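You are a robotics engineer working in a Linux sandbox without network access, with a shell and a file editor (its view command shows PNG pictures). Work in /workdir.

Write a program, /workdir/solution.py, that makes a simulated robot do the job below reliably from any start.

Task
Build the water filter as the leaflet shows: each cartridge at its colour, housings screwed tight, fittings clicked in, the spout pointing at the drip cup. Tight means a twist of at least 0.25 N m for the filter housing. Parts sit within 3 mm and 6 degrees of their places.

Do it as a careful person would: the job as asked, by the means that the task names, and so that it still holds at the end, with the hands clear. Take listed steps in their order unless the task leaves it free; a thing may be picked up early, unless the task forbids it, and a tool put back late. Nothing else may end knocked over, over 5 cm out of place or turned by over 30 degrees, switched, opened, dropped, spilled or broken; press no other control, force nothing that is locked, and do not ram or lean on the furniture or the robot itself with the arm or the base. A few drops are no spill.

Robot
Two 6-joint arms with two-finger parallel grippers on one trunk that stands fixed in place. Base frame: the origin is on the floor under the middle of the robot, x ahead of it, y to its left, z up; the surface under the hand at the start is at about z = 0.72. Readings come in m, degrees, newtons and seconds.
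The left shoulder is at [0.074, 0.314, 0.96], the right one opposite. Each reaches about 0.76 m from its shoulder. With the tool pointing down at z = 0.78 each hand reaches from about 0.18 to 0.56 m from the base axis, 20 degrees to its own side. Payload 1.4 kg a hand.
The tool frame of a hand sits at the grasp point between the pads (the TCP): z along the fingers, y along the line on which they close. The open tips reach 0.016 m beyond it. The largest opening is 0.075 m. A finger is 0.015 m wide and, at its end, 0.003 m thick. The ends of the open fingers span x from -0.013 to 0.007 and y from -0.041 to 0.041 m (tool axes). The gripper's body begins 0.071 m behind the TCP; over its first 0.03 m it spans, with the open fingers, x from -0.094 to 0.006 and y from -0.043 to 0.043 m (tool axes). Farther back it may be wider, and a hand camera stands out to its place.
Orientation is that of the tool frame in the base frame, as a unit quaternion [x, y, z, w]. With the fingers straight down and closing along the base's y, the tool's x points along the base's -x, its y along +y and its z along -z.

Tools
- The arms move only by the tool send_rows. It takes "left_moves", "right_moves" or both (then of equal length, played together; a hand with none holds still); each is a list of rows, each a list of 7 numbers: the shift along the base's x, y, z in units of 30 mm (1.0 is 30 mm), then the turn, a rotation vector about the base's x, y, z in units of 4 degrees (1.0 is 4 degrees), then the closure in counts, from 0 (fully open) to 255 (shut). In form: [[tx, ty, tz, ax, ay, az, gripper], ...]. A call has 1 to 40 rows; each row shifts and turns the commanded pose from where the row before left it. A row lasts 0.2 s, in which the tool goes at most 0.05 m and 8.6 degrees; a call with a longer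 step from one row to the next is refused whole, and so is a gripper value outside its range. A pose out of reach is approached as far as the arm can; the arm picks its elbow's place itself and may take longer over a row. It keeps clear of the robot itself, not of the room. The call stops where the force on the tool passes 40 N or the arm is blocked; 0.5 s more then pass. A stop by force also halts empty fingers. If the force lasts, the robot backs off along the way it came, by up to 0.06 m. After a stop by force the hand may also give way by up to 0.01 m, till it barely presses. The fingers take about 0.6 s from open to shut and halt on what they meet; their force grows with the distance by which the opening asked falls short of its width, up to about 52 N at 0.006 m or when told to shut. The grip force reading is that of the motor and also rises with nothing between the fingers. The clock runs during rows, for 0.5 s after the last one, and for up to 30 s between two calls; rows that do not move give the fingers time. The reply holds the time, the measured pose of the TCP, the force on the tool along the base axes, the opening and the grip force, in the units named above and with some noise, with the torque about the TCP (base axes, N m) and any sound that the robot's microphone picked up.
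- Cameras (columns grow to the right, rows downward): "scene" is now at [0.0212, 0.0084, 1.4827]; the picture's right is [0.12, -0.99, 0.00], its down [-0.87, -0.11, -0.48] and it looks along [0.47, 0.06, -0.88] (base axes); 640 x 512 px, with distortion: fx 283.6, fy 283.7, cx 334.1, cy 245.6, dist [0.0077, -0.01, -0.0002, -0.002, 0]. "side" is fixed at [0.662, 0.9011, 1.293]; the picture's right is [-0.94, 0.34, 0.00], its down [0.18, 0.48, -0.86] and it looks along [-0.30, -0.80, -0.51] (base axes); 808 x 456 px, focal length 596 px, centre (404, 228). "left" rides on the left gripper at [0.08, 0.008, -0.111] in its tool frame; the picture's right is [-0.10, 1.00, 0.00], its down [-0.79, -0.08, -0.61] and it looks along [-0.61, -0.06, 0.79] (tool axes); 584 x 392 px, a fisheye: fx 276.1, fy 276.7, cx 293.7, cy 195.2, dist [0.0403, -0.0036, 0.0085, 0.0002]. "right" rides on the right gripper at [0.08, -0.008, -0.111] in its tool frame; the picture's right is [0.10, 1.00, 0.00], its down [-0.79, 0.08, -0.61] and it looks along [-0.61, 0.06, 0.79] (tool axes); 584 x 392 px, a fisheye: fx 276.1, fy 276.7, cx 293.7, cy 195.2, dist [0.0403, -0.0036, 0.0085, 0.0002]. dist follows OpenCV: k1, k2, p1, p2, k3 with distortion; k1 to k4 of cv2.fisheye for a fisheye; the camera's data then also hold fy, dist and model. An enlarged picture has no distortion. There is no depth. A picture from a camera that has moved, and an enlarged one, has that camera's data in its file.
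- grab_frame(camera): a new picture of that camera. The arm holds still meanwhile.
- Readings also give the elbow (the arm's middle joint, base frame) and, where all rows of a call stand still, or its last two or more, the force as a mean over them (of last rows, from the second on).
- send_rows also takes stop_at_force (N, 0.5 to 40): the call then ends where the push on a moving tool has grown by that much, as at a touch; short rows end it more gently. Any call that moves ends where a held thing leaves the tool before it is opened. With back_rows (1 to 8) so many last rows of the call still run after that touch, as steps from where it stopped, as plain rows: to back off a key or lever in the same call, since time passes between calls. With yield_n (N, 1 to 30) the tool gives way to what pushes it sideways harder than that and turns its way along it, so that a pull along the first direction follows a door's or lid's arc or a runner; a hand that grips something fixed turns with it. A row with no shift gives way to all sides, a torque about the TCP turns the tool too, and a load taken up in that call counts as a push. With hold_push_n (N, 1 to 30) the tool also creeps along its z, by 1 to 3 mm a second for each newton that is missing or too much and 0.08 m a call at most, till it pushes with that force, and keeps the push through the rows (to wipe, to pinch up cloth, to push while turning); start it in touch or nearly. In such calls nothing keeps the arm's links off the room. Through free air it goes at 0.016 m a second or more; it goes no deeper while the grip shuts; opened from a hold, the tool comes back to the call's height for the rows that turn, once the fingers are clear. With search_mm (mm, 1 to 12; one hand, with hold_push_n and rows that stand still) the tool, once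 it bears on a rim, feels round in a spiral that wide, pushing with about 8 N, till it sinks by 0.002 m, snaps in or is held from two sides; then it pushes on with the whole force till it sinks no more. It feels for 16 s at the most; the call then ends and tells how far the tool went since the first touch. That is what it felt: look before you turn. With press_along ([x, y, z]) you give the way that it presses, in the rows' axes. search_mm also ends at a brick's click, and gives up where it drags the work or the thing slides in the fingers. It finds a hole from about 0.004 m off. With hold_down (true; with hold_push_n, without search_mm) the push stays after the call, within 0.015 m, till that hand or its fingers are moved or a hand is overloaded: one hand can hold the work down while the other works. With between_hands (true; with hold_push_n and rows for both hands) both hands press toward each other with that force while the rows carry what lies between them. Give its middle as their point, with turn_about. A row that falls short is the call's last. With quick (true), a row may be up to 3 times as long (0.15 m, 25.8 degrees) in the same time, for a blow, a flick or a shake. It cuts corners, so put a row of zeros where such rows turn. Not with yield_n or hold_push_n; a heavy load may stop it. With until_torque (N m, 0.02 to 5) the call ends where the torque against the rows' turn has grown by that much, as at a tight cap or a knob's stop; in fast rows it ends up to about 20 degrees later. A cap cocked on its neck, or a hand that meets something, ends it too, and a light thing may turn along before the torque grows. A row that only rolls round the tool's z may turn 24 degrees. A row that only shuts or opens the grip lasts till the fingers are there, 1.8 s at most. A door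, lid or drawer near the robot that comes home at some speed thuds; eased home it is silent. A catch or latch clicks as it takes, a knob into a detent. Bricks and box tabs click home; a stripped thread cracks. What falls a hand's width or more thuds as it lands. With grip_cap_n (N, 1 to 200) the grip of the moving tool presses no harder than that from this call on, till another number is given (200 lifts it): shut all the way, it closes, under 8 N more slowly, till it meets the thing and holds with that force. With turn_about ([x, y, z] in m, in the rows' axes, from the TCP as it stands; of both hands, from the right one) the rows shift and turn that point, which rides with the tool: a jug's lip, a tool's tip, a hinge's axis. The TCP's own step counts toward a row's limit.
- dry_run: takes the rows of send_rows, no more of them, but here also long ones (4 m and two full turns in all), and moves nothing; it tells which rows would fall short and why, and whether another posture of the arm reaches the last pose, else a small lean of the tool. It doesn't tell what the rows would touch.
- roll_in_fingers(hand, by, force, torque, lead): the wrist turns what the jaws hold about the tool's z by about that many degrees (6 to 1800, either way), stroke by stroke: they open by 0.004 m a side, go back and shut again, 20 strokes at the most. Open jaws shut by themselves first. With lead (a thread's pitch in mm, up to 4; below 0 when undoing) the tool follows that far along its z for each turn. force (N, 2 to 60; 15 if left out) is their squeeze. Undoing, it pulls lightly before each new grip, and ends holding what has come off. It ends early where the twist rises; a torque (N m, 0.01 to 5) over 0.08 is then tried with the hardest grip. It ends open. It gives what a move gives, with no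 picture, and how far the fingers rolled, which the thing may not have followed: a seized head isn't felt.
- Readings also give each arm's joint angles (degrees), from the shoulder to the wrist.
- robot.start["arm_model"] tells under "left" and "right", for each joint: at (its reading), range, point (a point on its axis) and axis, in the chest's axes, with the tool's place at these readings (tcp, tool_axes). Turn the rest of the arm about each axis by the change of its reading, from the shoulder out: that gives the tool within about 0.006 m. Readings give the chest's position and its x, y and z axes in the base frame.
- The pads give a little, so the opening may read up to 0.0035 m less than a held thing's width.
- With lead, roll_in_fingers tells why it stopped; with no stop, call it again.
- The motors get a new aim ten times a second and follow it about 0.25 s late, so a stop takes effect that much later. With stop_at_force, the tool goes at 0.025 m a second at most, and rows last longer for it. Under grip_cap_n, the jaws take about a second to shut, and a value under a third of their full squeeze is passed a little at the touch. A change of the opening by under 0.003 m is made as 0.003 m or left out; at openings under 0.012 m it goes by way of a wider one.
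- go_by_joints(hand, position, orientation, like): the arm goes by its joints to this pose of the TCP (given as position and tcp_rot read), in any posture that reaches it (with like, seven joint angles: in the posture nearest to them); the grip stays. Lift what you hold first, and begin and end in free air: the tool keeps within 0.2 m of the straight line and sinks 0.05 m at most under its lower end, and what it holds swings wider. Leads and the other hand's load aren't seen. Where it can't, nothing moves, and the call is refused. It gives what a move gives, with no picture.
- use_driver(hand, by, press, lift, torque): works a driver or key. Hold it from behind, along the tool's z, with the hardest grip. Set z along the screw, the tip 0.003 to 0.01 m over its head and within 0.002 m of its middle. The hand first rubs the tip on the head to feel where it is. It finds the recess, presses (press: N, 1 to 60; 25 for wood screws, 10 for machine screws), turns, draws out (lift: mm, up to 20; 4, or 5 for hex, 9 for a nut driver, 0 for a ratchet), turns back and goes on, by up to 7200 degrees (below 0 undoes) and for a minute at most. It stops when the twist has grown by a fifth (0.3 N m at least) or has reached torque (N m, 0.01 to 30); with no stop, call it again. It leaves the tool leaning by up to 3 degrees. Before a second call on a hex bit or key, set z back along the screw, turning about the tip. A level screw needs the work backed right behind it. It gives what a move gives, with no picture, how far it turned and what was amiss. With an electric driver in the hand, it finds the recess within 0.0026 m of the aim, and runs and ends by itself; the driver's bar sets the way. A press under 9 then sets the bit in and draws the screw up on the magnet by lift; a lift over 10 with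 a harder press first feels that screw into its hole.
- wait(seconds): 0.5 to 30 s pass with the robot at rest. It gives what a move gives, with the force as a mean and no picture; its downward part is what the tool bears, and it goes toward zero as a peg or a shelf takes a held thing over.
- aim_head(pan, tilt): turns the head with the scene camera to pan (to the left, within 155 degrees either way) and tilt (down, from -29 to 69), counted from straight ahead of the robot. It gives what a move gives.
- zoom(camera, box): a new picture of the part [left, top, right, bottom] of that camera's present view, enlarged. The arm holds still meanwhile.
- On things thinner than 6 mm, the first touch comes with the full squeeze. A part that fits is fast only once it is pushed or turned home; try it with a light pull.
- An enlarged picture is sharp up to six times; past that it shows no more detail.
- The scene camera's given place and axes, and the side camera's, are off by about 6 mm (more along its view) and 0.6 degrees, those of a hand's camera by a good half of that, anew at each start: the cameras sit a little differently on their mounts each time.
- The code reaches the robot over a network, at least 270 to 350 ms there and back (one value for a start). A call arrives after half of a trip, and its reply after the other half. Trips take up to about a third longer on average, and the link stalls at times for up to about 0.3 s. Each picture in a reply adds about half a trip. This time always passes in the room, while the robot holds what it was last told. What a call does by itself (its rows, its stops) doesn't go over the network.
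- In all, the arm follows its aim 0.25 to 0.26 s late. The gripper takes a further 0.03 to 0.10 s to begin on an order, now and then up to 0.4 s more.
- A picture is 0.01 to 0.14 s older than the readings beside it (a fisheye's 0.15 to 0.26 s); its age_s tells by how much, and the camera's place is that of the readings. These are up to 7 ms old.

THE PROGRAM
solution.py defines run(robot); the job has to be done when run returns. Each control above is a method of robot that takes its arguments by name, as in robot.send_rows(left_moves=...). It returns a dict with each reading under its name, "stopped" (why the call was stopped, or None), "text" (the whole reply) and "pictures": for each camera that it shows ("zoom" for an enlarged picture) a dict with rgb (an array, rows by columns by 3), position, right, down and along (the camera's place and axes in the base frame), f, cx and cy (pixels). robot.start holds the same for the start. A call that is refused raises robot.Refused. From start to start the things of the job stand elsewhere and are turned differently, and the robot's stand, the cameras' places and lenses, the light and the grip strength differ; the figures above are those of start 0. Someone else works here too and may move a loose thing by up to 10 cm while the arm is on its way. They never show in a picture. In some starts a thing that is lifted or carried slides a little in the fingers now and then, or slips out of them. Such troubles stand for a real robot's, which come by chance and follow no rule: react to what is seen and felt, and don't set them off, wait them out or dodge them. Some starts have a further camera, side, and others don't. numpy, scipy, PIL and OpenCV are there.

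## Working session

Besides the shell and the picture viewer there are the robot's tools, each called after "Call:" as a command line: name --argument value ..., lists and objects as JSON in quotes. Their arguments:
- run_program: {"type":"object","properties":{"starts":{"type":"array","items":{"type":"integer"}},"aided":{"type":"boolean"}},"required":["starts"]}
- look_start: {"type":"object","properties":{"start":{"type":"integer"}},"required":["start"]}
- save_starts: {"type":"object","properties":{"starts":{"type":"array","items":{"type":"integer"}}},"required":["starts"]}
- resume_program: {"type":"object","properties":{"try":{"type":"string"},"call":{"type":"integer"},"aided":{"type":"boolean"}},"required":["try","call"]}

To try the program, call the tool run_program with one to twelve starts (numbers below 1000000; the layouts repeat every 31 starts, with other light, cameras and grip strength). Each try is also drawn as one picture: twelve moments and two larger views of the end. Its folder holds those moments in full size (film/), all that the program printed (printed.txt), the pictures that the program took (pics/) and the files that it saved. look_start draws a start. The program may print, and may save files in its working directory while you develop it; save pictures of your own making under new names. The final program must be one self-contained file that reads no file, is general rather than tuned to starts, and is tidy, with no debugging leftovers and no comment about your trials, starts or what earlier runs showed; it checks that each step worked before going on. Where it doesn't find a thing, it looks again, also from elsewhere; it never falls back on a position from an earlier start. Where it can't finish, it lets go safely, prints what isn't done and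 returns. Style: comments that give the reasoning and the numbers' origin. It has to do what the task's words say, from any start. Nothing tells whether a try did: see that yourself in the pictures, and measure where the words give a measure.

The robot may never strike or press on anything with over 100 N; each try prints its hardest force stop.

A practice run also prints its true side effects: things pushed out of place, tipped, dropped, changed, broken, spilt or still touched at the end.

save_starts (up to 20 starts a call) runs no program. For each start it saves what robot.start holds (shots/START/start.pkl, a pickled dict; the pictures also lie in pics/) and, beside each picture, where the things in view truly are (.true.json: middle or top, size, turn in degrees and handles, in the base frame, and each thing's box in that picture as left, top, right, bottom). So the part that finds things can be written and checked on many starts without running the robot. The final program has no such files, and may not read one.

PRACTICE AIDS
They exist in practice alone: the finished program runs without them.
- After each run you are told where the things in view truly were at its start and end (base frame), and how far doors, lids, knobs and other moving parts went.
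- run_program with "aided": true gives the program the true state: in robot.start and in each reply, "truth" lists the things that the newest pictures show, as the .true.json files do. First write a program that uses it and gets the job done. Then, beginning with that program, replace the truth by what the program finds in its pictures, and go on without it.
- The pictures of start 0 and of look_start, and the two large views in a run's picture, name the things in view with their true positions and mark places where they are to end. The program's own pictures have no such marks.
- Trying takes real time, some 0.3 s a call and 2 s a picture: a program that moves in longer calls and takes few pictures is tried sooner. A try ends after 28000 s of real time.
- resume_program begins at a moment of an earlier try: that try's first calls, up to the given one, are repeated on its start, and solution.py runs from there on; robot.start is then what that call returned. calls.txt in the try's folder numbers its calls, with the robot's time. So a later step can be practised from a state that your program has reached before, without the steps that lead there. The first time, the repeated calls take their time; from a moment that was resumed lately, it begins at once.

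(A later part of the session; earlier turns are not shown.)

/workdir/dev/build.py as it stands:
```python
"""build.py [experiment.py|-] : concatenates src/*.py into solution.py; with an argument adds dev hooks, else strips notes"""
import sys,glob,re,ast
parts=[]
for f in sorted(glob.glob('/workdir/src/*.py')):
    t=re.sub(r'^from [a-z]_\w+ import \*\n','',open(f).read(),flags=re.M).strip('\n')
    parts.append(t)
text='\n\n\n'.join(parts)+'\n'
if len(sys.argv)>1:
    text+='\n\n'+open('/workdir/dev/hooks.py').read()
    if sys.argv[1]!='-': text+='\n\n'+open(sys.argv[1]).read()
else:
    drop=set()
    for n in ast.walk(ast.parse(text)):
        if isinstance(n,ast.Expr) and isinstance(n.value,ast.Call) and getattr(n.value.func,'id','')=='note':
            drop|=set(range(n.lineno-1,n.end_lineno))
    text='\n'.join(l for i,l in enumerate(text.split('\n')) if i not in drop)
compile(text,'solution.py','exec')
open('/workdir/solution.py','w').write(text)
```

```bash
cd /workdir && ls && wc -l src/*.py && cat src/g_find.py
```

```text
dev
e
kin0.py
lay.py
n
pics
runs
shots
solution.py
src
start0
    89 src/a_geom.py
    96 src/b_kin.py
   357 src/c_fit.py
   297 src/d_shapes.py
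   334 src/e_arm.py
   182 src/f_world.py
   183 src/g_find.py
    95 src/h_plan.py
   241 src/i_hands.py
   161 src/j_survey.py
   407 src/k_job.py
  2442 total
from f_world import *

# ----------------------------------------------------------------------------------------------
# Finding things in pictures: patches of colour suggest poses, and edges confirm them
# ----------------------------------------------------------------------------------------------
# Hue (the angle of log R/G and log B/G, taken against the table's grey) and its tolerance.
HUES = {NAVY: (136, 35), CLAY: (-45, 20), RUBBER: (-5, 18), LEAF: (-132, 30), BRASS: (-80, 14)}
FOUND, SURE = 0.55, 0.88    # scores from which a thing counts as found, and no better pose is sought


def colour_masks(view, spared=None):
    """For each colour, the pixels that may have it. A thing may fill a close picture, so its pixels
    can be spared when the table's grey is taken."""
    if not view.masks:
        log, plain = cv2.GaussianBlur(view.log, (0, 0), 1), view.free.copy()
        if spared is not None:
            cv2.fillConvexPoly(plain, cv2.convexHull(spared.astype(np.int32)), 0)
        pixels = np.mgrid[4:view.size[0]:8, 4:view.size[1]:8].reshape(2, -1).T
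        x, y, _ = view.at_height(pixels, TABLE).T
        on_table = (x > 0.2) & (x < 0.6) & (y > -0.45) & (y < 0.6) & (plain[pixels[:, 1], pixels[:, 0]] > 0)
        log = log - np.median(log[tuple(pixels[on_table | (on_table.sum() < 200), ::-1].T)], 0)
        red, blue, light = log[..., 0] - log[..., 1], log[..., 2] - log[..., 1], log.mean(2)
        hue, vivid = np.arctan2(blue, red), np.hypot(red, blue) > 0.22
        masks = {colour: vivid & (np.abs(wrap(hue - centre * DEG)) < tolerance * DEG)
                 for colour, (centre, tolerance) in HUES.items()}
        stripes = np.abs(light - cv2.GaussianBlur(light, (0, 0), 3))
        masks.update({WHITE: ~vivid & (light > 0), BLACK: ~vivid & (light < -0.5), GLASS: blue - red > 0.06,
                      BARS: cv2.blur(np.minimum(stripes, 0.15) * ~vivid, (21, 21)) > 0.05})
        view.masks = {colour: mask & (view.free > 0) for colour, mask in masks.items()}
    return view.masks


def colour_match(view, shape, T):
    """The share of a shape's visible skin that has its colour in the picture: a geometric mean over its
    colours, so that one which is missing tells."""
    skin, eye = shape.skin, apply(inv(T), view.eye)
    skin = skin[((eye - skin[:, :3]) * skin[:, 3:6]).sum(1) > 0]
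    skin = skin[~shape.hides(eye, skin[:, :3], -MM, glass=True)]
    points = apply(T, skin[:, :3])
    shown = view.shows(points)
    if not shown.any():
        return 1.0
    u, v = view.project(points[shown]).round().astype(int).T
    colours, masks = skin[shown, 6], colour_masks(view, view.project(points))
    shares = np.array([mask[v, u][colours == c].mean() for c, mask in masks.items() if np.any(colours == c)])
    return float(np.exp(np.log(shares + 0.03).mean()) - 0.03) if len(shares) else 1.0


def likeness(views, shape, T):
    """A quick measure of how well a pose suits the edges in some pictures, forgiving a few pixels."""
    outlines = [outline for outline in (Outline(view, shape, T, most=80) for view in views) if outline.count >= 8]
    steps = np.concatenate([outline.steps(outline.pixels[:, None], 2)[:, 0] for outline in outlines] + [np.zeros(5)])
    return float((steps / (steps + 2 * HALF_STEP)).mean())


def headings(kind, rest):
    """Turns about the vertical that look different, so close that no edge moves more than 10 mm."""
    upright = abs(rest[2, 2]) > 0.99
    if upright and kind.round:
        return np.zeros(1)
    period = 2 * np.pi / (len(kind.turns) if upright else 1)
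    reach = np.ptp(apply(rest, kind.shape.corners)[:, :2], axis=0).max() * 0.7
    return np.linspace(0, period, max(12, int(period * reach / 0.010)), endpoint=False)


def guesses(view, kind, known=(), levels=(0,)):
    """For each patch of a kind's colour and each of its rests, on the table or at some level (mm) above
    it, the poses that would explain the patch."""
    mask = colour_masks(view)[kind.colour].astype(np.uint8)
    for thing in known:
        points = apply(thing.T, thing.shape.skin[thing.shape.skin[:, 6] == kind.colour, :3])
        if len(points) and np.all((points - view.eye) @ view.T[:3, 2] > 0.03):
            hull = cv2.convexHull(view.project(points).astype(np.int32))
            cv2.polylines(cv2.fillConvexPoly(mask, hull, 0), [hull], True, 0, 5)
    mask = cv2.morphologyEx(cv2.morphologyEx(mask, cv2.MORPH_CLOSE, np.ones((5, 5))), cv2.MORPH_OPEN, np.ones((3, 3)))
    skin = kind.shape.skin[kind.shape.skin[:, 6] == kind.colour]
    for contour in cv2.findContours(mask, cv2.RETR_EXTERNAL, cv2.CHAIN_APPROX_SIMPLE)[0]:
        patch = cv2.moments(cv2.convexHull(contour))
        if patch["m00"] < 100:
            continue
        centre = np.array([patch["m10"], patch["m01"]]) / patch["m00"]
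        for rest in [standing(level) @ rest for level in levels for rest in kind.rests]:
            middle = apply(rest, skin[:, :3]).mean(0)
            place = view.at_height(centre, TABLE + middle[2])
            if not (0.12 < place[0] < 0.8 and -0.56 < place[1] < 0.62 and view.shows(place[None])[0]):
                continue
            group = []
            for R in spin(2, headings(kind, rest)):
                T = pose(R, place - R @ middle) @ rest
                area = cv2.contourArea(cv2.convexHull(view.project(apply(T, skin[:, :3])).astype(np.float32)))
                if 0.3 * area < patch["m00"] < 4 * area:
                    group.append(T)
            yield group


def rested(kind, T):
    """A pose set square on the table or the rack, unless it is too far from that to be a reading's error."""
    for rest in kind.rests:
        axis, centre = T[:3, 2], apply(T, kind.shape.centre)
        square = unit(axis * [1, 1, 0]) * norm(rest[:2, 2]) + Z * rest[2, 2]
        if axis @ square > np.cos(6 * DEG):
            level = turned(T, swing(axis, square), centre)
            for height in TABLE + rest[2, 3] + np.array([0, RACK_TOP]) * MM:
                if abs(height - level[2, 3]) < 5.5 * MM:
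                    return shifted(level, Z * (height - level[2, 3]))
    return T


def about_centre(shape, T, shift, turn):
    """Covariance of a pose whose shape may have shifted, and turned about its middle."""
    M = about(T[:3, 3], apply(T, shape.centre))
    return M @ spread(np.multiply(shift, MM), np.multiply(turn, DEG)) @ M.T


def confirm(views, shape, T, least=0.35, keep=0.6):
    """Fits a pose in every view that shows at least that share of it. Returns a score and the mean
    pose. Unknown things may stand in the way, so only the better views are kept."""
    cov, results = about_centre(shape, T, [3, 3, 1.5], [2, 2, 3]), []
    for view in views:
        found = refine(view, shape, T, T, cov)
        if found.share > least and found.count >= 15:
            results.append((found.support * colour_match(view, shape, found.T) ** 0.5, found))
    results = sorted(results, key=lambda result: -result[0])[:max(2, int(keep * len(results)))]
    if not results:
        return 0.0, T
    weights = [score ** 4 * inv(found.cov + cov / 9) + 1e-6 * np.eye(6) for score, found in results]
    nudge = np.linalg.solve(sum(weights), sum(w @ difference(found.T, T) for w, (_, found) in zip(weights, results)))
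    return np.mean([score for score, _ in results]) - 0.1 / len(results) ** 2, nudged(T, nudge)


def best_of(view, shape, group, doubt=0.0):
    """The best fit that starts from the likeliest poses of a group."""
    group = sorted(group, key=lambda T: -likeness([view], shape, T) - 0.5 * colour_match(view, shape, T))[:2]
    return max((fit(view, shape, T, about_centre(shape, T, [5, 5, 1], [1, 1, 8]) + doubt) for T in group),
               key=lambda found: found.support)


def cover(views, things):
    for view in views:
        view.covers = [(t.shape, t.T, 1.5 * MM) for t in things]


def find(views, kind, known, count=1, levels=(0,), tumbled=False):
    """Up to `count` things of a kind that the views show besides the known ones. A tumbled thing may
    lie on others at any slant."""
    cover(views, known)
    finds = []

    def taken(T, things):
        skin = kind.shape.skin
        points, patch = apply(T, skin[::3, :3]), skin[skin[:, 6] == kind.colour, :3].mean(0)
        return any(norm(t.centre - apply(T, kind.shape.centre)) < 15 * MM
                   or t.kind is kind and norm(apply(t.T, patch) - apply(T, patch)) < 15 * MM
                   or np.mean(t.shape.distance(apply(inv(t.T), points)) < -3 * MM) > 0.15 for t in things)

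    def better_than(least):
        things = []
        for score, thing in sorted(finds, key=lambda f: -f[0]):
            if score > least and not taken(thing.T, things):
                things.append(thing)
        return things[:count]

    for view in views:
        for group in filter(None, guesses(view, kind, known + better_than(SURE), levels)):
            sure = better_than(SURE)
            if len(sure) < count:
                found = best_of(view, kind.shape, group, about_centre(kind.shape, group[0], [4, 4, 7], 13) * tumbled)
                if found.support > 0.45 and not taken(found.T, known + sure):
                    score, T = confirm(views, kind.shape, found.T)
                    finds.append((score, Thing(kind, rested(kind, T))))
                    note("find", kind.name, score, finds[-1][1].centre, T[:3, 2])
    return better_than(FOUND)


def find_among(views, kind, known, group, least=0.35):
    """The thing near the one of some rough poses that suits all views best; None if none does."""
    cover(views, known)
    finds = []
    for T in sorted(group, key=lambda T: -likeness(views, kind.shape, T))[:8]:
        finds.append(confirm(views, kind.shape, confirm(views, kind.shape, T, least)[1], least, 1))
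    score, T = max(finds, key=lambda f: f[0])
    note("among", kind.name, score, T[:3, 3], heading(T[:3, 0]) / DEG, [(round(float(s), 2), round(heading(T[:3, 0]) / DEG)) for s, T in finds])
    return Thing(kind, rested(kind, T)) if score > FOUND else None
```

```bash
cd /workdir && ./e <<'E'
sub('g', "return float(np.exp(np.log(shares + 0.03).mean()) - 0.03) if len(shares) else 1.0", "return max(0.0, float(np.exp(np.log(shares + 0.03).mean()) - 0.03)) if len(shares) else 1.0")
E
python3 dev/build.py - && (python3 dev/det.py 0 1 2 3 9 11 > /tmp/det1.txt 2>&1 & python3 dev/det.py 12 13 15 16 19 23 > /tmp/det2.txt 2>&1; wait); tail -n 30 /tmp/det1.txt /tmp/det2.txt | cut -c1-200
```

```text
==> /tmp/det1.txt <==
find ceramic cartridge 0.43205182246975815 [0.62 0.34 0.74] [0.88 0.48 0.  ]
find inlet nipple 0.5767604303426893 [ 0.6  -0.16  0.73] [ 0.98 -0.19  0.01]
0 [0, 0, 1, 2, 1, 2, 3, 1, 2, 4, 1, 2, 4, 2, 4, 2] 55 rack 1
find ceramic cartridge 0.4157444177784515 [0.64 0.38 0.74] [0.86 0.52 0.02]
find ceramic cartridge 0.4085787362495431 [0.64 0.38 0.74] [0.9  0.43 0.02]
find housing 0.5194241958529822 [0.45 0.41 0.78] [0.07 0.04 1.  ]
find housing 0.46766811168465205 [0.45 0.4  0.79] [0.11 0.03 0.99]
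find housing 0.4632074191872405 [0.45 0.4  0.78] [-0.02  0.03  1.  ]
find knob 0.5798992941633726 [ 0.35 -0.33  0.73] [-0.63  0.77 -0.08]
1 [0, 1, 3, 4, 2, 2, 3, 2, 4, 4, 2, 1, 7, 2, 2, 1] 59 rack 1
find inlet nipple 0.47684003973273675 [ 0.53 -0.4   0.73] [-0.06 -1.   -0.04]
2 [0, 0, 1, 4, 0, 2, 2, 0, 2, 3, 2, 2, 1, 3, 3, 3] 59 rack 1
find carbon cartridge 0.403717727565748 [0.21 0.23 0.78] [-0. -0.  1.]
find sediment cartridge 0.5813166951494424 [0.21 0.26 0.74] [-0.02  1.    0.  ]
find housing 0.4563183148605935 [0.28 0.46 0.75] [-0.99  0.16 -0.01]
find knob 0.4431797042591891 [ 0.53 -0.25  0.74] [ 0.01  0.05 -1.  ]
3 [0, 2, 3, 5, 3, 1, 3, 3, 1, 4, 4, 2, 3, 3, 2, 3] 47 rack 1
9 [0, 3, 4, 2, 1, 3, 2, 1, 3, 4, 2, 3, 3, 3, 4, 2] 44 rack 1
find block 0.5301399570286521 [ 0.42 -0.33  0.73] [0.02 0.01 1.  ]
find block 0.47727154213590584 [ 0.43 -0.33  0.73] [-0.  0.  1.]
find drip cup 0.5714286705227563 [ 0.3  -0.16  0.73] [-0.01 -0.    1.  ]
11 [0, 0, 1, 3, 1, 2, 2, 0, 3, 3, 1, 1, 1, 2, 3, 3] 64 rack 1

==> /tmp/det2.txt <==
find housing 0.6150845926992953 [0.53 0.31 0.75] [ 0.71 -0.71 -0.  ]
find housing 0.5616749191996018 [0.31 0.36 0.78] [-0.09  0.06  0.99]
12 [0, 1, 2, 1, 1, 1, 2, 1, 1, 1, 1, 2, 2, 6, 2, 2] 54 rack 1
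13 [0, 2, 2, 3, 2, 1, 2, 2, 3, 3, 2, 2, 2, 2, 4, 1] 56 rack 1
find sediment cartridge 0.44686760555281824 [0.68 0.4  0.74] [0.85 0.53 0.  ]
15 [0, 1, 2, 5, 1, 2, 4, 2, 3, 1, 3, 2, 2, 1, 8, 2] 57 rack 1
find housing 0.4840740511749064 [0.49 0.41 0.79] [ 0.13 -0.06  0.99]
find knob 0.4551080877773579 [ 0.58 -0.21  0.73] [0.53 0.85 0.03]
find knob 0.4968573211315188 [ 0.59 -0.2   0.74] [-0.03 -0.01 -1.  ]
find inlet nipple 0.5170050866011406 [0.39 0.53 0.73] [-0.61  0.79  0.04]
16 [0, 1, 1, 3, 1, 1, 3, 1, 3, 2, 1, 0, 1, 1, 2, 3] 57 rack 1
find carbon cartridge 0.5006027306385992 [ 0.22 -0.17  0.74] [-0.8  -0.6  -0.03]
find housing 0.4992742536862207 [0.29 0.28 0.79] [ 0.11 -0.02  0.99]
find housing 0.47573797659327294 [0.29 0.29 0.78] [ 0.1  -0.01  1.  ]
19 [0, 1, 1, 4, 1, 1, 1, 2, 1, 2, 3, 2, 1, 1, 3, 3] 55 rack 1
find knob 0.4273269902706126 [ 0.31 -0.23  0.74] [-0.07 -0.07 -1.  ]
find inlet nipple 0.49599758648431214 [0.34 0.48 0.73] [-0.74  0.67  0.  ]
find inlet nipple 0.42417915331996214 [0.36 0.49 0.73] [-0.92 -0.39 -0.02]
find inlet nipple 0.40288982459367906 [ 0.18 -0.25  0.73] [-0.58 -0.82  0.03]
23 [0, 1, 1, 2, 1, 2, 3, 1, 2, 2, 3, 2, 3, 1, 4, 4] 65 rack 1
```

```bash
cd /workdir && cat src/k_job.py
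```

```text
from j_survey import *

# ----------------------------------------------------------------------------------------------
# The job
# ----------------------------------------------------------------------------------------------
ATTEMPTS = 9
SCREW_GRIP = 108 * MM   # so high on a housing that the fingers pass over the neighbours' discs


class Seat:
    """Where a thing is to end on its holder (mm, degrees), and how it gets there.

    gates: the heights above that place at which it has to find its way onto or into something, each
    with the seat whose thing forms that gate, if any. release: the height at which it is let go.
    proud: how much too high it may then look, which is well under the lowest gate."""

    def __init__(self, kind, place, gates, release, proud, turn=0):
        self.kind, self.gates, self.release, self.proud = kind, gates, release * MM, proud * MM
        self.T = pose(spin(2, turn * DEG), np.multiply(place, MM))
        self.rise = (gates[0][0] + 25 - max(release, 0)) * MM      # from the release to free air
        self.holder = self.thing = None
        self.placed = self.done = False     # a housing is placed first and screwed down afterwards

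    @property
    def place(self):
        return self.holder.T @ self.T

    @property
    def release_place(self):
        return shifted(self.place, Z * max(self.release, 0))


def leaflet_steps():
    """The seats, step by step. Within a step the leaflet leaves the order free."""
    rings = [Seat(RING, (x, COLLAR_Y, DECK), [(17, None)], 17, 4.5) for x in COLLAR_X]
    cartridges = [Seat(kind, (x, COLLAR_Y, DECK), [(24.6, None)], 1, 7) for kind, x in zip(CARTRIDGES, COLLAR_X)]
    discs = [Seat(DISC, (x, COLLAR_Y, DECK + CAP_TOP), [(10, under)], 0, 5) for under, x in zip(cartridges, COLLAR_X)]
    housings = [Seat(HOUSING, (x, COLLAR_Y, DECK + 4), [(111, under), (13.4, None)], 3, 11.5)
                for under, x in zip(discs, COLLAR_X)]
    cup = Seat(CUP, (FRAME_X, FRAME_Y, SHELF), [(4.4, None)], -1.5, 3)
    grid = Seat(GRID, (FRAME_X, FRAME_Y, SHELF + 4), [(15.6, None)], -2, 5)
    knob, nipple, spout = (Seat(kind, (SOCKETS[name][0], SOCKET_Y, SOCKETS[name][1]), [(length, None)], 0, 3.5, 180)
                           for kind, name, length in ((KNOB, "knob", STEM), (NIPPLE, "nipple", STEM),
                                                      (SPOUT, "spout", SPOUT_STEM)))
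    return [rings, cartridges, discs, housings, [cup], [grid], [knob, nipple], [spout]]


class Job(Surveyor):
    def __init__(self, robot):
        super().__init__(robot)
        self.refused = robot.Refused
        self.steps = leaflet_steps()
        self.seats = sum(self.steps, [])

    # ---- putting a thing on its seat

    def fetch(self, seat):
        """Takes the seat's thing, or else the easiest loose one of its kind, in a grip that serves there."""
        rise, used = seat.rise + 5 * MM, [other.thing for other in self.seats]
        thing = seat.thing or min((thing for thing in self.world.of_kind(seat.kind) if thing not in used),
                                  key=lambda thing: self.planner.effort(thing, seat.release_place, rise))
        for _ in range(4):
            goal, lift = seat.release_place, max(40 * MM, seat.rise if thing.holder else 0)
            arm, grip, turn, target = self.planner.next_move(thing, lift, goal, rise)
            self.pick(arm, thing, grip, turn, lift)
            if target is goal:
                return arm
            self.put_down(arm, target)
        raise Trouble("no grip serves")

    def put_down(self, arm, T):
        if arm.held.kind is not SPOUT:
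            return super().put_down(arm, T)
        block = self.world.of_kind(BLOCK)[0]
        seat = Seat(SPOUT, Z * BLOCK_TOP, [(SPOUT_STEM, None)], 0, 0, heading((inv(block.T) @ T)[:3, 0]) / DEG)
        seat.holder, spout = block, arm.held
        self.set_on(arm, seat)
        self.let_go(arm)
        spout.T, spout.holder = seat.place, block

    def take_aim(self, arm, seat, under):
        """Looks at the held thing and the holder in one picture, so that the arm's errors drop out.
        Returns the pose to aim at, which follows the top of the thing underneath, since that may lean."""
        middle = apply(seat.holder.T, seat.T[:3, 3] * [1, 0.3, 0] + Z * 0.03)
        view = self.frame(arm, arm.held, disc_round(middle, 0.08))
        self.see_held(arm, view)
        doubt = self.see_holder(arm, view, seat.holder)
        aim = seat.place
        if under:
            T, play = under.place, 2 * MM if under.kind is DISC else 0.5 * MM
            found = self.locate(view, under.thing, doubt(T[:3, 3]) + spread([play, play, 0.3 * MM], 1.2 * DEG), T)
            note("under", found, T)
            if found.support > 0.4:
                top = Z * under.thing.shape.corners[:, 2].max() - Z * 5 * MM
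                under.thing.T, aim = found.T, shifted(aim, (apply(found.T, top) - apply(T, top)) * [1, 1, 0])
            elif colour_match(view, under.thing.shape, T) < 0.2:
                under.placed, under.done, under.thing.lost = False, False, True
                raise Trouble("the %s has left its place" % under.kind.name)
        return aim

    def pass_gate(self, arm, seat, turn, gate, under):
        """Shakes the held thing down through a gate. Where it lands on the rim, the soft arm slides off
        sideways by some millimetres; then the aim is moved back by as much, and circles."""
        def goal(x, y, height):
            return shifted(aim @ turn, aim[:3, :3] @ [x, y, height]) @ inv(arm.in_hand)

        def place():
            T = inv(aim) @ arm.tcp @ arm.in_hand
            note("at", T[:3, 3] / MM, T[:2, 2] / DEG, arm.force)
            return T[:2, 3], T[2, 3]

        low = max(gate - 9 * MM, seat.release)
        passed = max(gate - 3.5 * MM, (gate + low) / 2)
        for _ in range(3):
            aim = self.take_aim(arm, seat, under)
            self.settle(arm, goal(0, 0, gate + 10 * MM), arm.in_hand[:3, 3], 1.5 * MM)
            aim = self.take_aim(arm, seat, under)
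            path = polyline(16, (0, 0, gate + 7 * MM), (0, 0, low))
            for radius in np.array([0, 1, 1.8, 2.6]) * MM:
                if radius:
                    k = np.arange(1, 25)[:, None]
                    circle = np.hstack([np.cos(0.7 * k), np.sin(0.7 * k), 0 * k]) * np.minimum(1, (24 - k) / 3)
                    path = path[-1] + np.minimum(1, k / 8) * (radius * circle - [*np.clip(miss, -5 * MM, 5 * MM), 0])
                done(arm.shake([goal(*point) for point in path]))
                miss, height = place()
                if height < passed + MM:
                    self.see_held(arm, self.frame(arm, arm.held))       # it may have slid up in the fingers instead
                    miss, height = place()
                if height < passed and (radius or norm(miss) < 2.5 * MM):
                    return lambda height: goal(0, 0, height), bool(radius)
                if norm(path[-1, :2] - miss) > 11 * MM:
                    break
            self.lift(arm, gate + 12 * MM - height)
        raise Trouble("it does not go in")

    def click(self, arm):
        """Pushes a fitting harder and harder, up to the 30 N that any push fit needs, till it snaps.
        If nothing is heard, a light pull tells whether it is fast."""
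        arm.heard, point = "", arm.in_hand[:3, 3]
        for force in (8, 14, 20, 26, 32, 36):
            stopped = arm.exert(-force * np.eye(6)[2], point)
            note("push", force, arm.force, arm.heard, stopped)
            if stopped or "snap" in arm.heard or "click" in arm.heard:
                break
        arm.relax()
        if "snap" not in arm.heard and "click" not in arm.heard:
            before = apply(arm.tcp, point)[2]
            for _ in range(2):
                arm.exert(3 * np.eye(6)[2], point)
            note("pull", (apply(arm.tcp, point)[2] - before) / MM)
            if apply(arm.tcp, point)[2] > before + 4 * MM or not arm.held:
                raise Trouble("it does not click in")
            arm.relax()

    def measure(self, arm, view, seat):
        """How a seat's thing lies relative to it; None if it isn't seen there."""
        thing = seat.thing
        self.see_holder(arm, view, self.base)
        found = self.locate(view, thing, spread(np.array([2, 2, 5]) * MM, 3 * DEG), seat.place)
        T = inv(seat.place) @ found.T
        note("seated", thing.kind.name, found.support, found.count, T[:3, 3] / MM, T[:2, 2] / DEG, heading(T[:3, 0]) / DEG)
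        if found.support < 0.5:
            return None
        thing.T = found.T
        return T

    def sits(self, arm, seat, proud):
        """Whether a thing is on its seat; a doubtful picture is followed by others from elsewhere."""
        thing = seat.thing
        thing.T = seat.place
        view = self.frame(arm, thing, disc_round(thing.T[:3, 3], 0.09))
        for look in range(3):
            T = self.measure(arm, view, seat)
            askew = T is not None and not thing.kind.round and abs(wrap(heading(T[:3, 0]), np.pi)) > 5.5 * DEG
            if T is not None and norm(T[:2, 3]) < 3.5 * MM and T[2, 3] < proud and T[2, 2] > np.cos(5.5 * DEG) and not askew:
                thing.T = seat.place @ pose(None, Z * max(T[2, 3], 0) * (thing.kind is HOUSING))
                return True
            if thing.kind is RING and T is not None and T[2, 2] < np.cos(9 * DEG):
                break
            if look < 2:
                arm, view = self.look_from_elsewhere(thing.centre, 0.1, 0.18, 0.3)
        thing.lost = T is None
        return False

    def set_on(self, arm, seat):
        turn = self.bring(arm, seat.release_place, seat.rise)
        if seat.kind is RING:
            return self.hook_ring(arm, seat, turn)
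        for k, (gate, under) in enumerate(seat.gates):
            goal, skewed = self.pass_gate(arm, seat, turn, gate * MM, under)
            lower = (seat.gates[k + 1][0] + 17) * MM if k + 1 < len(seat.gates) else seat.release
            if skewed or lower < gate * MM - 9 * MM:
                done(arm.ease_to(goal(lower)))

    def hook_ring(self, arm, seat, turn):
        """The inner finger can't pass the collar's rim, so a ring has to fall the rest of the way. Dropped
        level, it may catch the rim and wedge: its far side is dipped round the collar and drawn against it."""
        def goal(up, out):
            T = seat.release_place @ turn @ inv(arm.in_hand)
            far = unit((seat.place[:3, 3] - apply(T, TIP)) * [1, 1, 0])
            return shifted(turned(T, np.cross(Z, far) * 7 * DEG, apply(T, TIP)), (Z * up + far * out) * MM)

        self.take_aim(arm, seat, None)
        self.settle(arm, goal(14, 1.5), arm.in_hand[:3, 3], 1.5 * MM)
        self.take_aim(arm, seat, None)
        done(arm.shake([goal(up, out) for up, out in polyline(16, (14, 1.5), (8, 1.5), (2.5, 1.5), (0, -1.5), (-1, -1.5))]))
        note("at", (inv(seat.place) @ arm.tcp @ arm.in_hand)[:3, 3] / MM)

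    def press_ring(self, seat):
        """Pushes a wedged ring down by its high side. The fingertip lands on the collar's rim, slides
        off its edge and follows the wall (radius 23 mm) down."""
        def goal(radius, up):
            T = seat.place @ grip
            return shifted(T, T[:3, 1] * np.sign(T[:3, 1] @ high) * (radius * MM - opening / 2) + Z * (up - 4.5) * MM)

        ring, opening = seat.thing, 0.056
        high, ring.T = unit(ring.T[:3, 2] * [-1, -1, 0]), seat.place
        grips = np.array([turn @ grip.T for grip in low_grips(0, 0, 4.5, 0) for turn in RING.turns])
        costs = {arm: self.world.stance_costs(arm, seat.place @ grips, opening + 4 * MM, 40 * MM, True)
                 + 3 * np.abs(np.cross((seat.place @ grips)[:, :3, 1], high)[:, 2]) for arm in self.arms.values()}
        arm = min(costs, key=lambda arm: costs[arm].min())
        grip = grips[np.argmin(costs[arm])]
        self.hover(arm, seat.place @ grip, 40 * MM, opening)
        self.see_holder(arm, self.frame(arm, ring, disc_round(ring.centre, 0.08)), self.base)
        self.settle(arm, goal(22, 29), TIP, 1.5 * MM)
        done(arm.shake([goal(*point) for point in polyline(24, (22, 29), (22, 16), (25, 13), (23, 8), (23, 4))]))
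        self.rise_clear(arm)
        return arm

    def install(self, seat):
        thing, fitting = seat.thing, seat.kind in (KNOB, NIPPLE, SPOUT)
        if thing and thing.kind is RING and norm((thing.T - seat.place)[:2, 3]) < 4 * MM:
            arm = self.press_ring(seat)
        else:
            arm = self.fetch(seat)
            thing = seat.thing = arm.held
            self.set_on(arm, seat)
            if fitting:
                self.click(arm)
                seat.placed = seat.done = True      # it must not be pulled at again, however it looks
            self.let_go(arm)
        thing.holder = self.base
        if not self.sits(arm, seat, seat.proud) and not fitting:
            raise Trouble("it does not sit as it should")
        seat.placed, seat.done, thing.lost = True, thing.kind is not HOUSING, False

    # ---- screwing

    def screw_grip(self, thing, lean, bearing):
        R = attitude(bearing, lean)
        return poses(R, thing.T[:3, 3] + Z * SCREW_GRIP - R @ PAD)

    def stroke(self, thing):
        """The arm, lean and range of bearings that give the longest free stroke round a housing."""
        strokes = []
        for arm in self.arms.values():
            bearings = heading(thing.T[:3, 3] - waist(arm.hand)) + np.arange(-110, 111, 5) * DEG
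            for lean in np.arange(0, 51, 10) * DEG:
                costs = self.world.stance_costs(arm, self.screw_grip(thing, lean, bearings), 0.068, 45 * MM)
                for first in range(len(bearings)):
                    for last in range(first + 4, len(bearings)):
                        worst = costs[first:last + 1].max()
                        strokes.append((worst + 2 / (bearings[last] - bearings[first]) + (lean > 41 * DEG),
                                        arm, lean, bearings[last], bearings[first]))
        cost, *stroke = min(strokes, key=lambda s: s[0] + self.planner.whim * self.draw.random())
        note("STROKE", cost, stroke[0].hand, np.array(stroke[1:]) / DEG)
        if not np.isfinite(cost):
            raise Trouble("no room to turn it")
        return stroke

    def twist(self, arm):
        """The torque with which the hand turns the housing, clockwise from above."""
        return (arm.torque - np.cross(arm.tcp[:3, :3] @ PAD, arm.force))[2]

    def tighten(self, arm):
        """Leans on the housing with 0.8 N m, of which about 0.55 arrive. Tells whether it held against
        well over the 0.25 N m asked for, twice in a row."""
        arm.grip(0, grip_cap_n=40)
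        held = 0
        for attempt in range(6):
            done(arm.exert(-0.8 * np.eye(6)[5], PAD))
            note("twist", self.twist(arm), heading(arm.tcp[:3, 1]) / DEG, arm.force, arm.torque)
            held = held + 1 if self.twist(arm) > 0.36 else 0
            if held == 2 or self.twist(arm) < 0.15 or joint_room(arm.q) < 3 * DEG:
                break
        arm.relax()
        return held == 2

    def screw(self, seat):
        """Turns a housing down in strokes: two turns of a 4 mm thread. The grip of a stroke slips at
        0.5 N m, so that the end of the thread can't be rammed."""
        thing = seat.thing
        arm, lean, start, end = self.stroke(thing)
        self.hover(arm, self.screw_grip(thing, lean, start), 45 * MM, 0.068)
        self.settle(arm, shifted(self.screw_grip(thing, lean, start), Z * 35 * MM), PAD, 2.5 * MM)
        turned_by, tight, stalls = 0.0, False, 0
        while not tight and turned_by < 1200 * DEG and stalls < 3:
            view = self.frame(arm, thing, disc_round(thing.T[:3, 3], 0.08))
            self.see_holder(arm, view, self.base)
            found = self.locate(view, thing, spread(np.array([1, 1, 2]) * MM, DEG))
            note("housing", found, thing.T, (inv(seat.place) @ found.T)[:3, 3] / MM)
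            if found.support > 0.5:
                thing.T = pose(thing.T[:3, :3], found.T[:3, 3])
            done(arm.ease_to(self.screw_grip(thing, lean, start), 5 * MM))
            arm.grip(0, grip_cap_n=25)
            bearings = np.linspace(start, end, int((start - end) / (5 * DEG)) + 2)
            path = [shifted(T, -Z * MM * (1 + 4 * (start - b) / (2 * np.pi)))
                    for b, T in zip(bearings, self.screw_grip(thing, lean, bearings))]
            before = heading(arm.tcp[:3, 1])
            stopped = arm.follow([arm.exact_joints_for(T) for T in path[1:]], 0.15, until_torque=0.3)
            note("stroke", wrap(before - heading(arm.tcp[:3, 1])) / DEG, self.twist(arm), str(stopped)[:17], difference(arm.tcp, path[-1])[:3] / MM)
            low = (thing.T - seat.place)[2, 3] < 2.5 * MM
            if stopped or low and self.twist(arm) > 0.2:
                tight, stalls = self.tighten(arm), stalls + 1
            else:
                arm.relax()
            gone = (before - heading(arm.tcp[:3, 1]) + 0.5) % (2 * np.pi) - 0.5
            turned_by += gone
            arm.grip(0.068)
            thing.T = shifted(thing.T, -Z * 4 * MM * gone / (2 * np.pi))
            back = np.linspace(start - gone, start, int(gone / (8 * DEG)) + 3)[1:]
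            done(arm.follow([arm.exact_joints_for(T) for T in self.screw_grip(thing, lean, back)], 0.2))
        self.rise_clear(arm)
        seat.done = self.sits(arm, seat, 3 * MM) and tight
        seat.placed = not thing.lost
        if not seat.done:
            raise Trouble("it is not screwed down tight")

    # ---- the whole

    def recover(self):
        """Brings the working hand into the clear, empties it, and finds whatever has gone missing."""
        arm = self.active
        if arm and arm.held:
            try:
                if arm.opening < arm.width - 6 * MM:
                    raise Trouble("the fingers are empty")
                self.see_held(arm, self.frame(arm, arm.held))
            except Trouble:
                arm.drop()
        if arm and not arm.held and arm.opening < arm.width + SPARE / 2:
            arm.grip(min(arm.width + SPARE, OPEN))
        if arm:
            self.rise_clear(arm)
        if arm and arm.held:
            self.put_aside(arm)
        for thing in self.world.things:
            if thing.lost:
                self.find_again(thing)

    def persist(self, step, *arguments):
        """Tries a step till it works, each time a little differently."""
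        for attempt in range(ATTEMPTS):
            self.planner.whim = 0.25 * attempt
            try:
                self.recover()
                return step(*arguments)
            except (Trouble, self.refused) as trouble:
                note("TROUBLE", step.__name__, trouble)
                last = trouble
        raise Trouble(str(last))

    def advance(self):
        """Works on the first seat that is not done."""
        seat = next(seat for seat in self.seats if not seat.done)
        (self.screw if seat.placed else self.install)(seat)

    def order_seats(self):
        """Far seats first, as seen from where the things lie, so that none is built in."""
        for step in self.steps:
            source = np.mean([thing.centre for seat in step for thing in self.world.of_kind(seat.kind)], 0)
            for seat in step:
                seat.holder = self.base
            step.sort(key=lambda seat: -norm(seat.place[:3, 3] - source))
        self.seats = sum(self.steps, [])

    def build(self):
        for step in (self.wake, self.learn_arms, self.take_stock, self.order_seats):
            self.persist(step)
        for _ in range(2 * len(self.seats)):
            if not all(seat.done for seat in self.seats):
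                self.persist(self.advance)

    def withdraw(self):
        """Empties the hands and folds the arms. As a last resort, a held thing is lowered till it touches."""
        for thing in self.world.things:
            thing.lost = False
        try:
            self.persist(lambda: self.active and self.park(self.active))
        except Trouble:
            arm = self.active
            if arm and arm.held:
                down = arm.joints_for(np.array([shifted(arm.tcp, -Z * k * 0.01) for k in range(25)]))
                arm.follow(down[joint_room(down) > 0], stop_at_force=12)
                self.let_go(arm)
            raise


def run(robot):
    job = Job(robot)
    for stage in (job.build, job.withdraw):
        try:
            stage()
        except (Trouble, robot.Refused) as trouble:
            print("Stopped:", trouble)
    undone = [seat.kind.name + " (not screwed tight)" * seat.placed for seat in job.seats if not seat.done]
    print("Not done: " + ", ".join(undone) if undone else "The water filter is built.")
```

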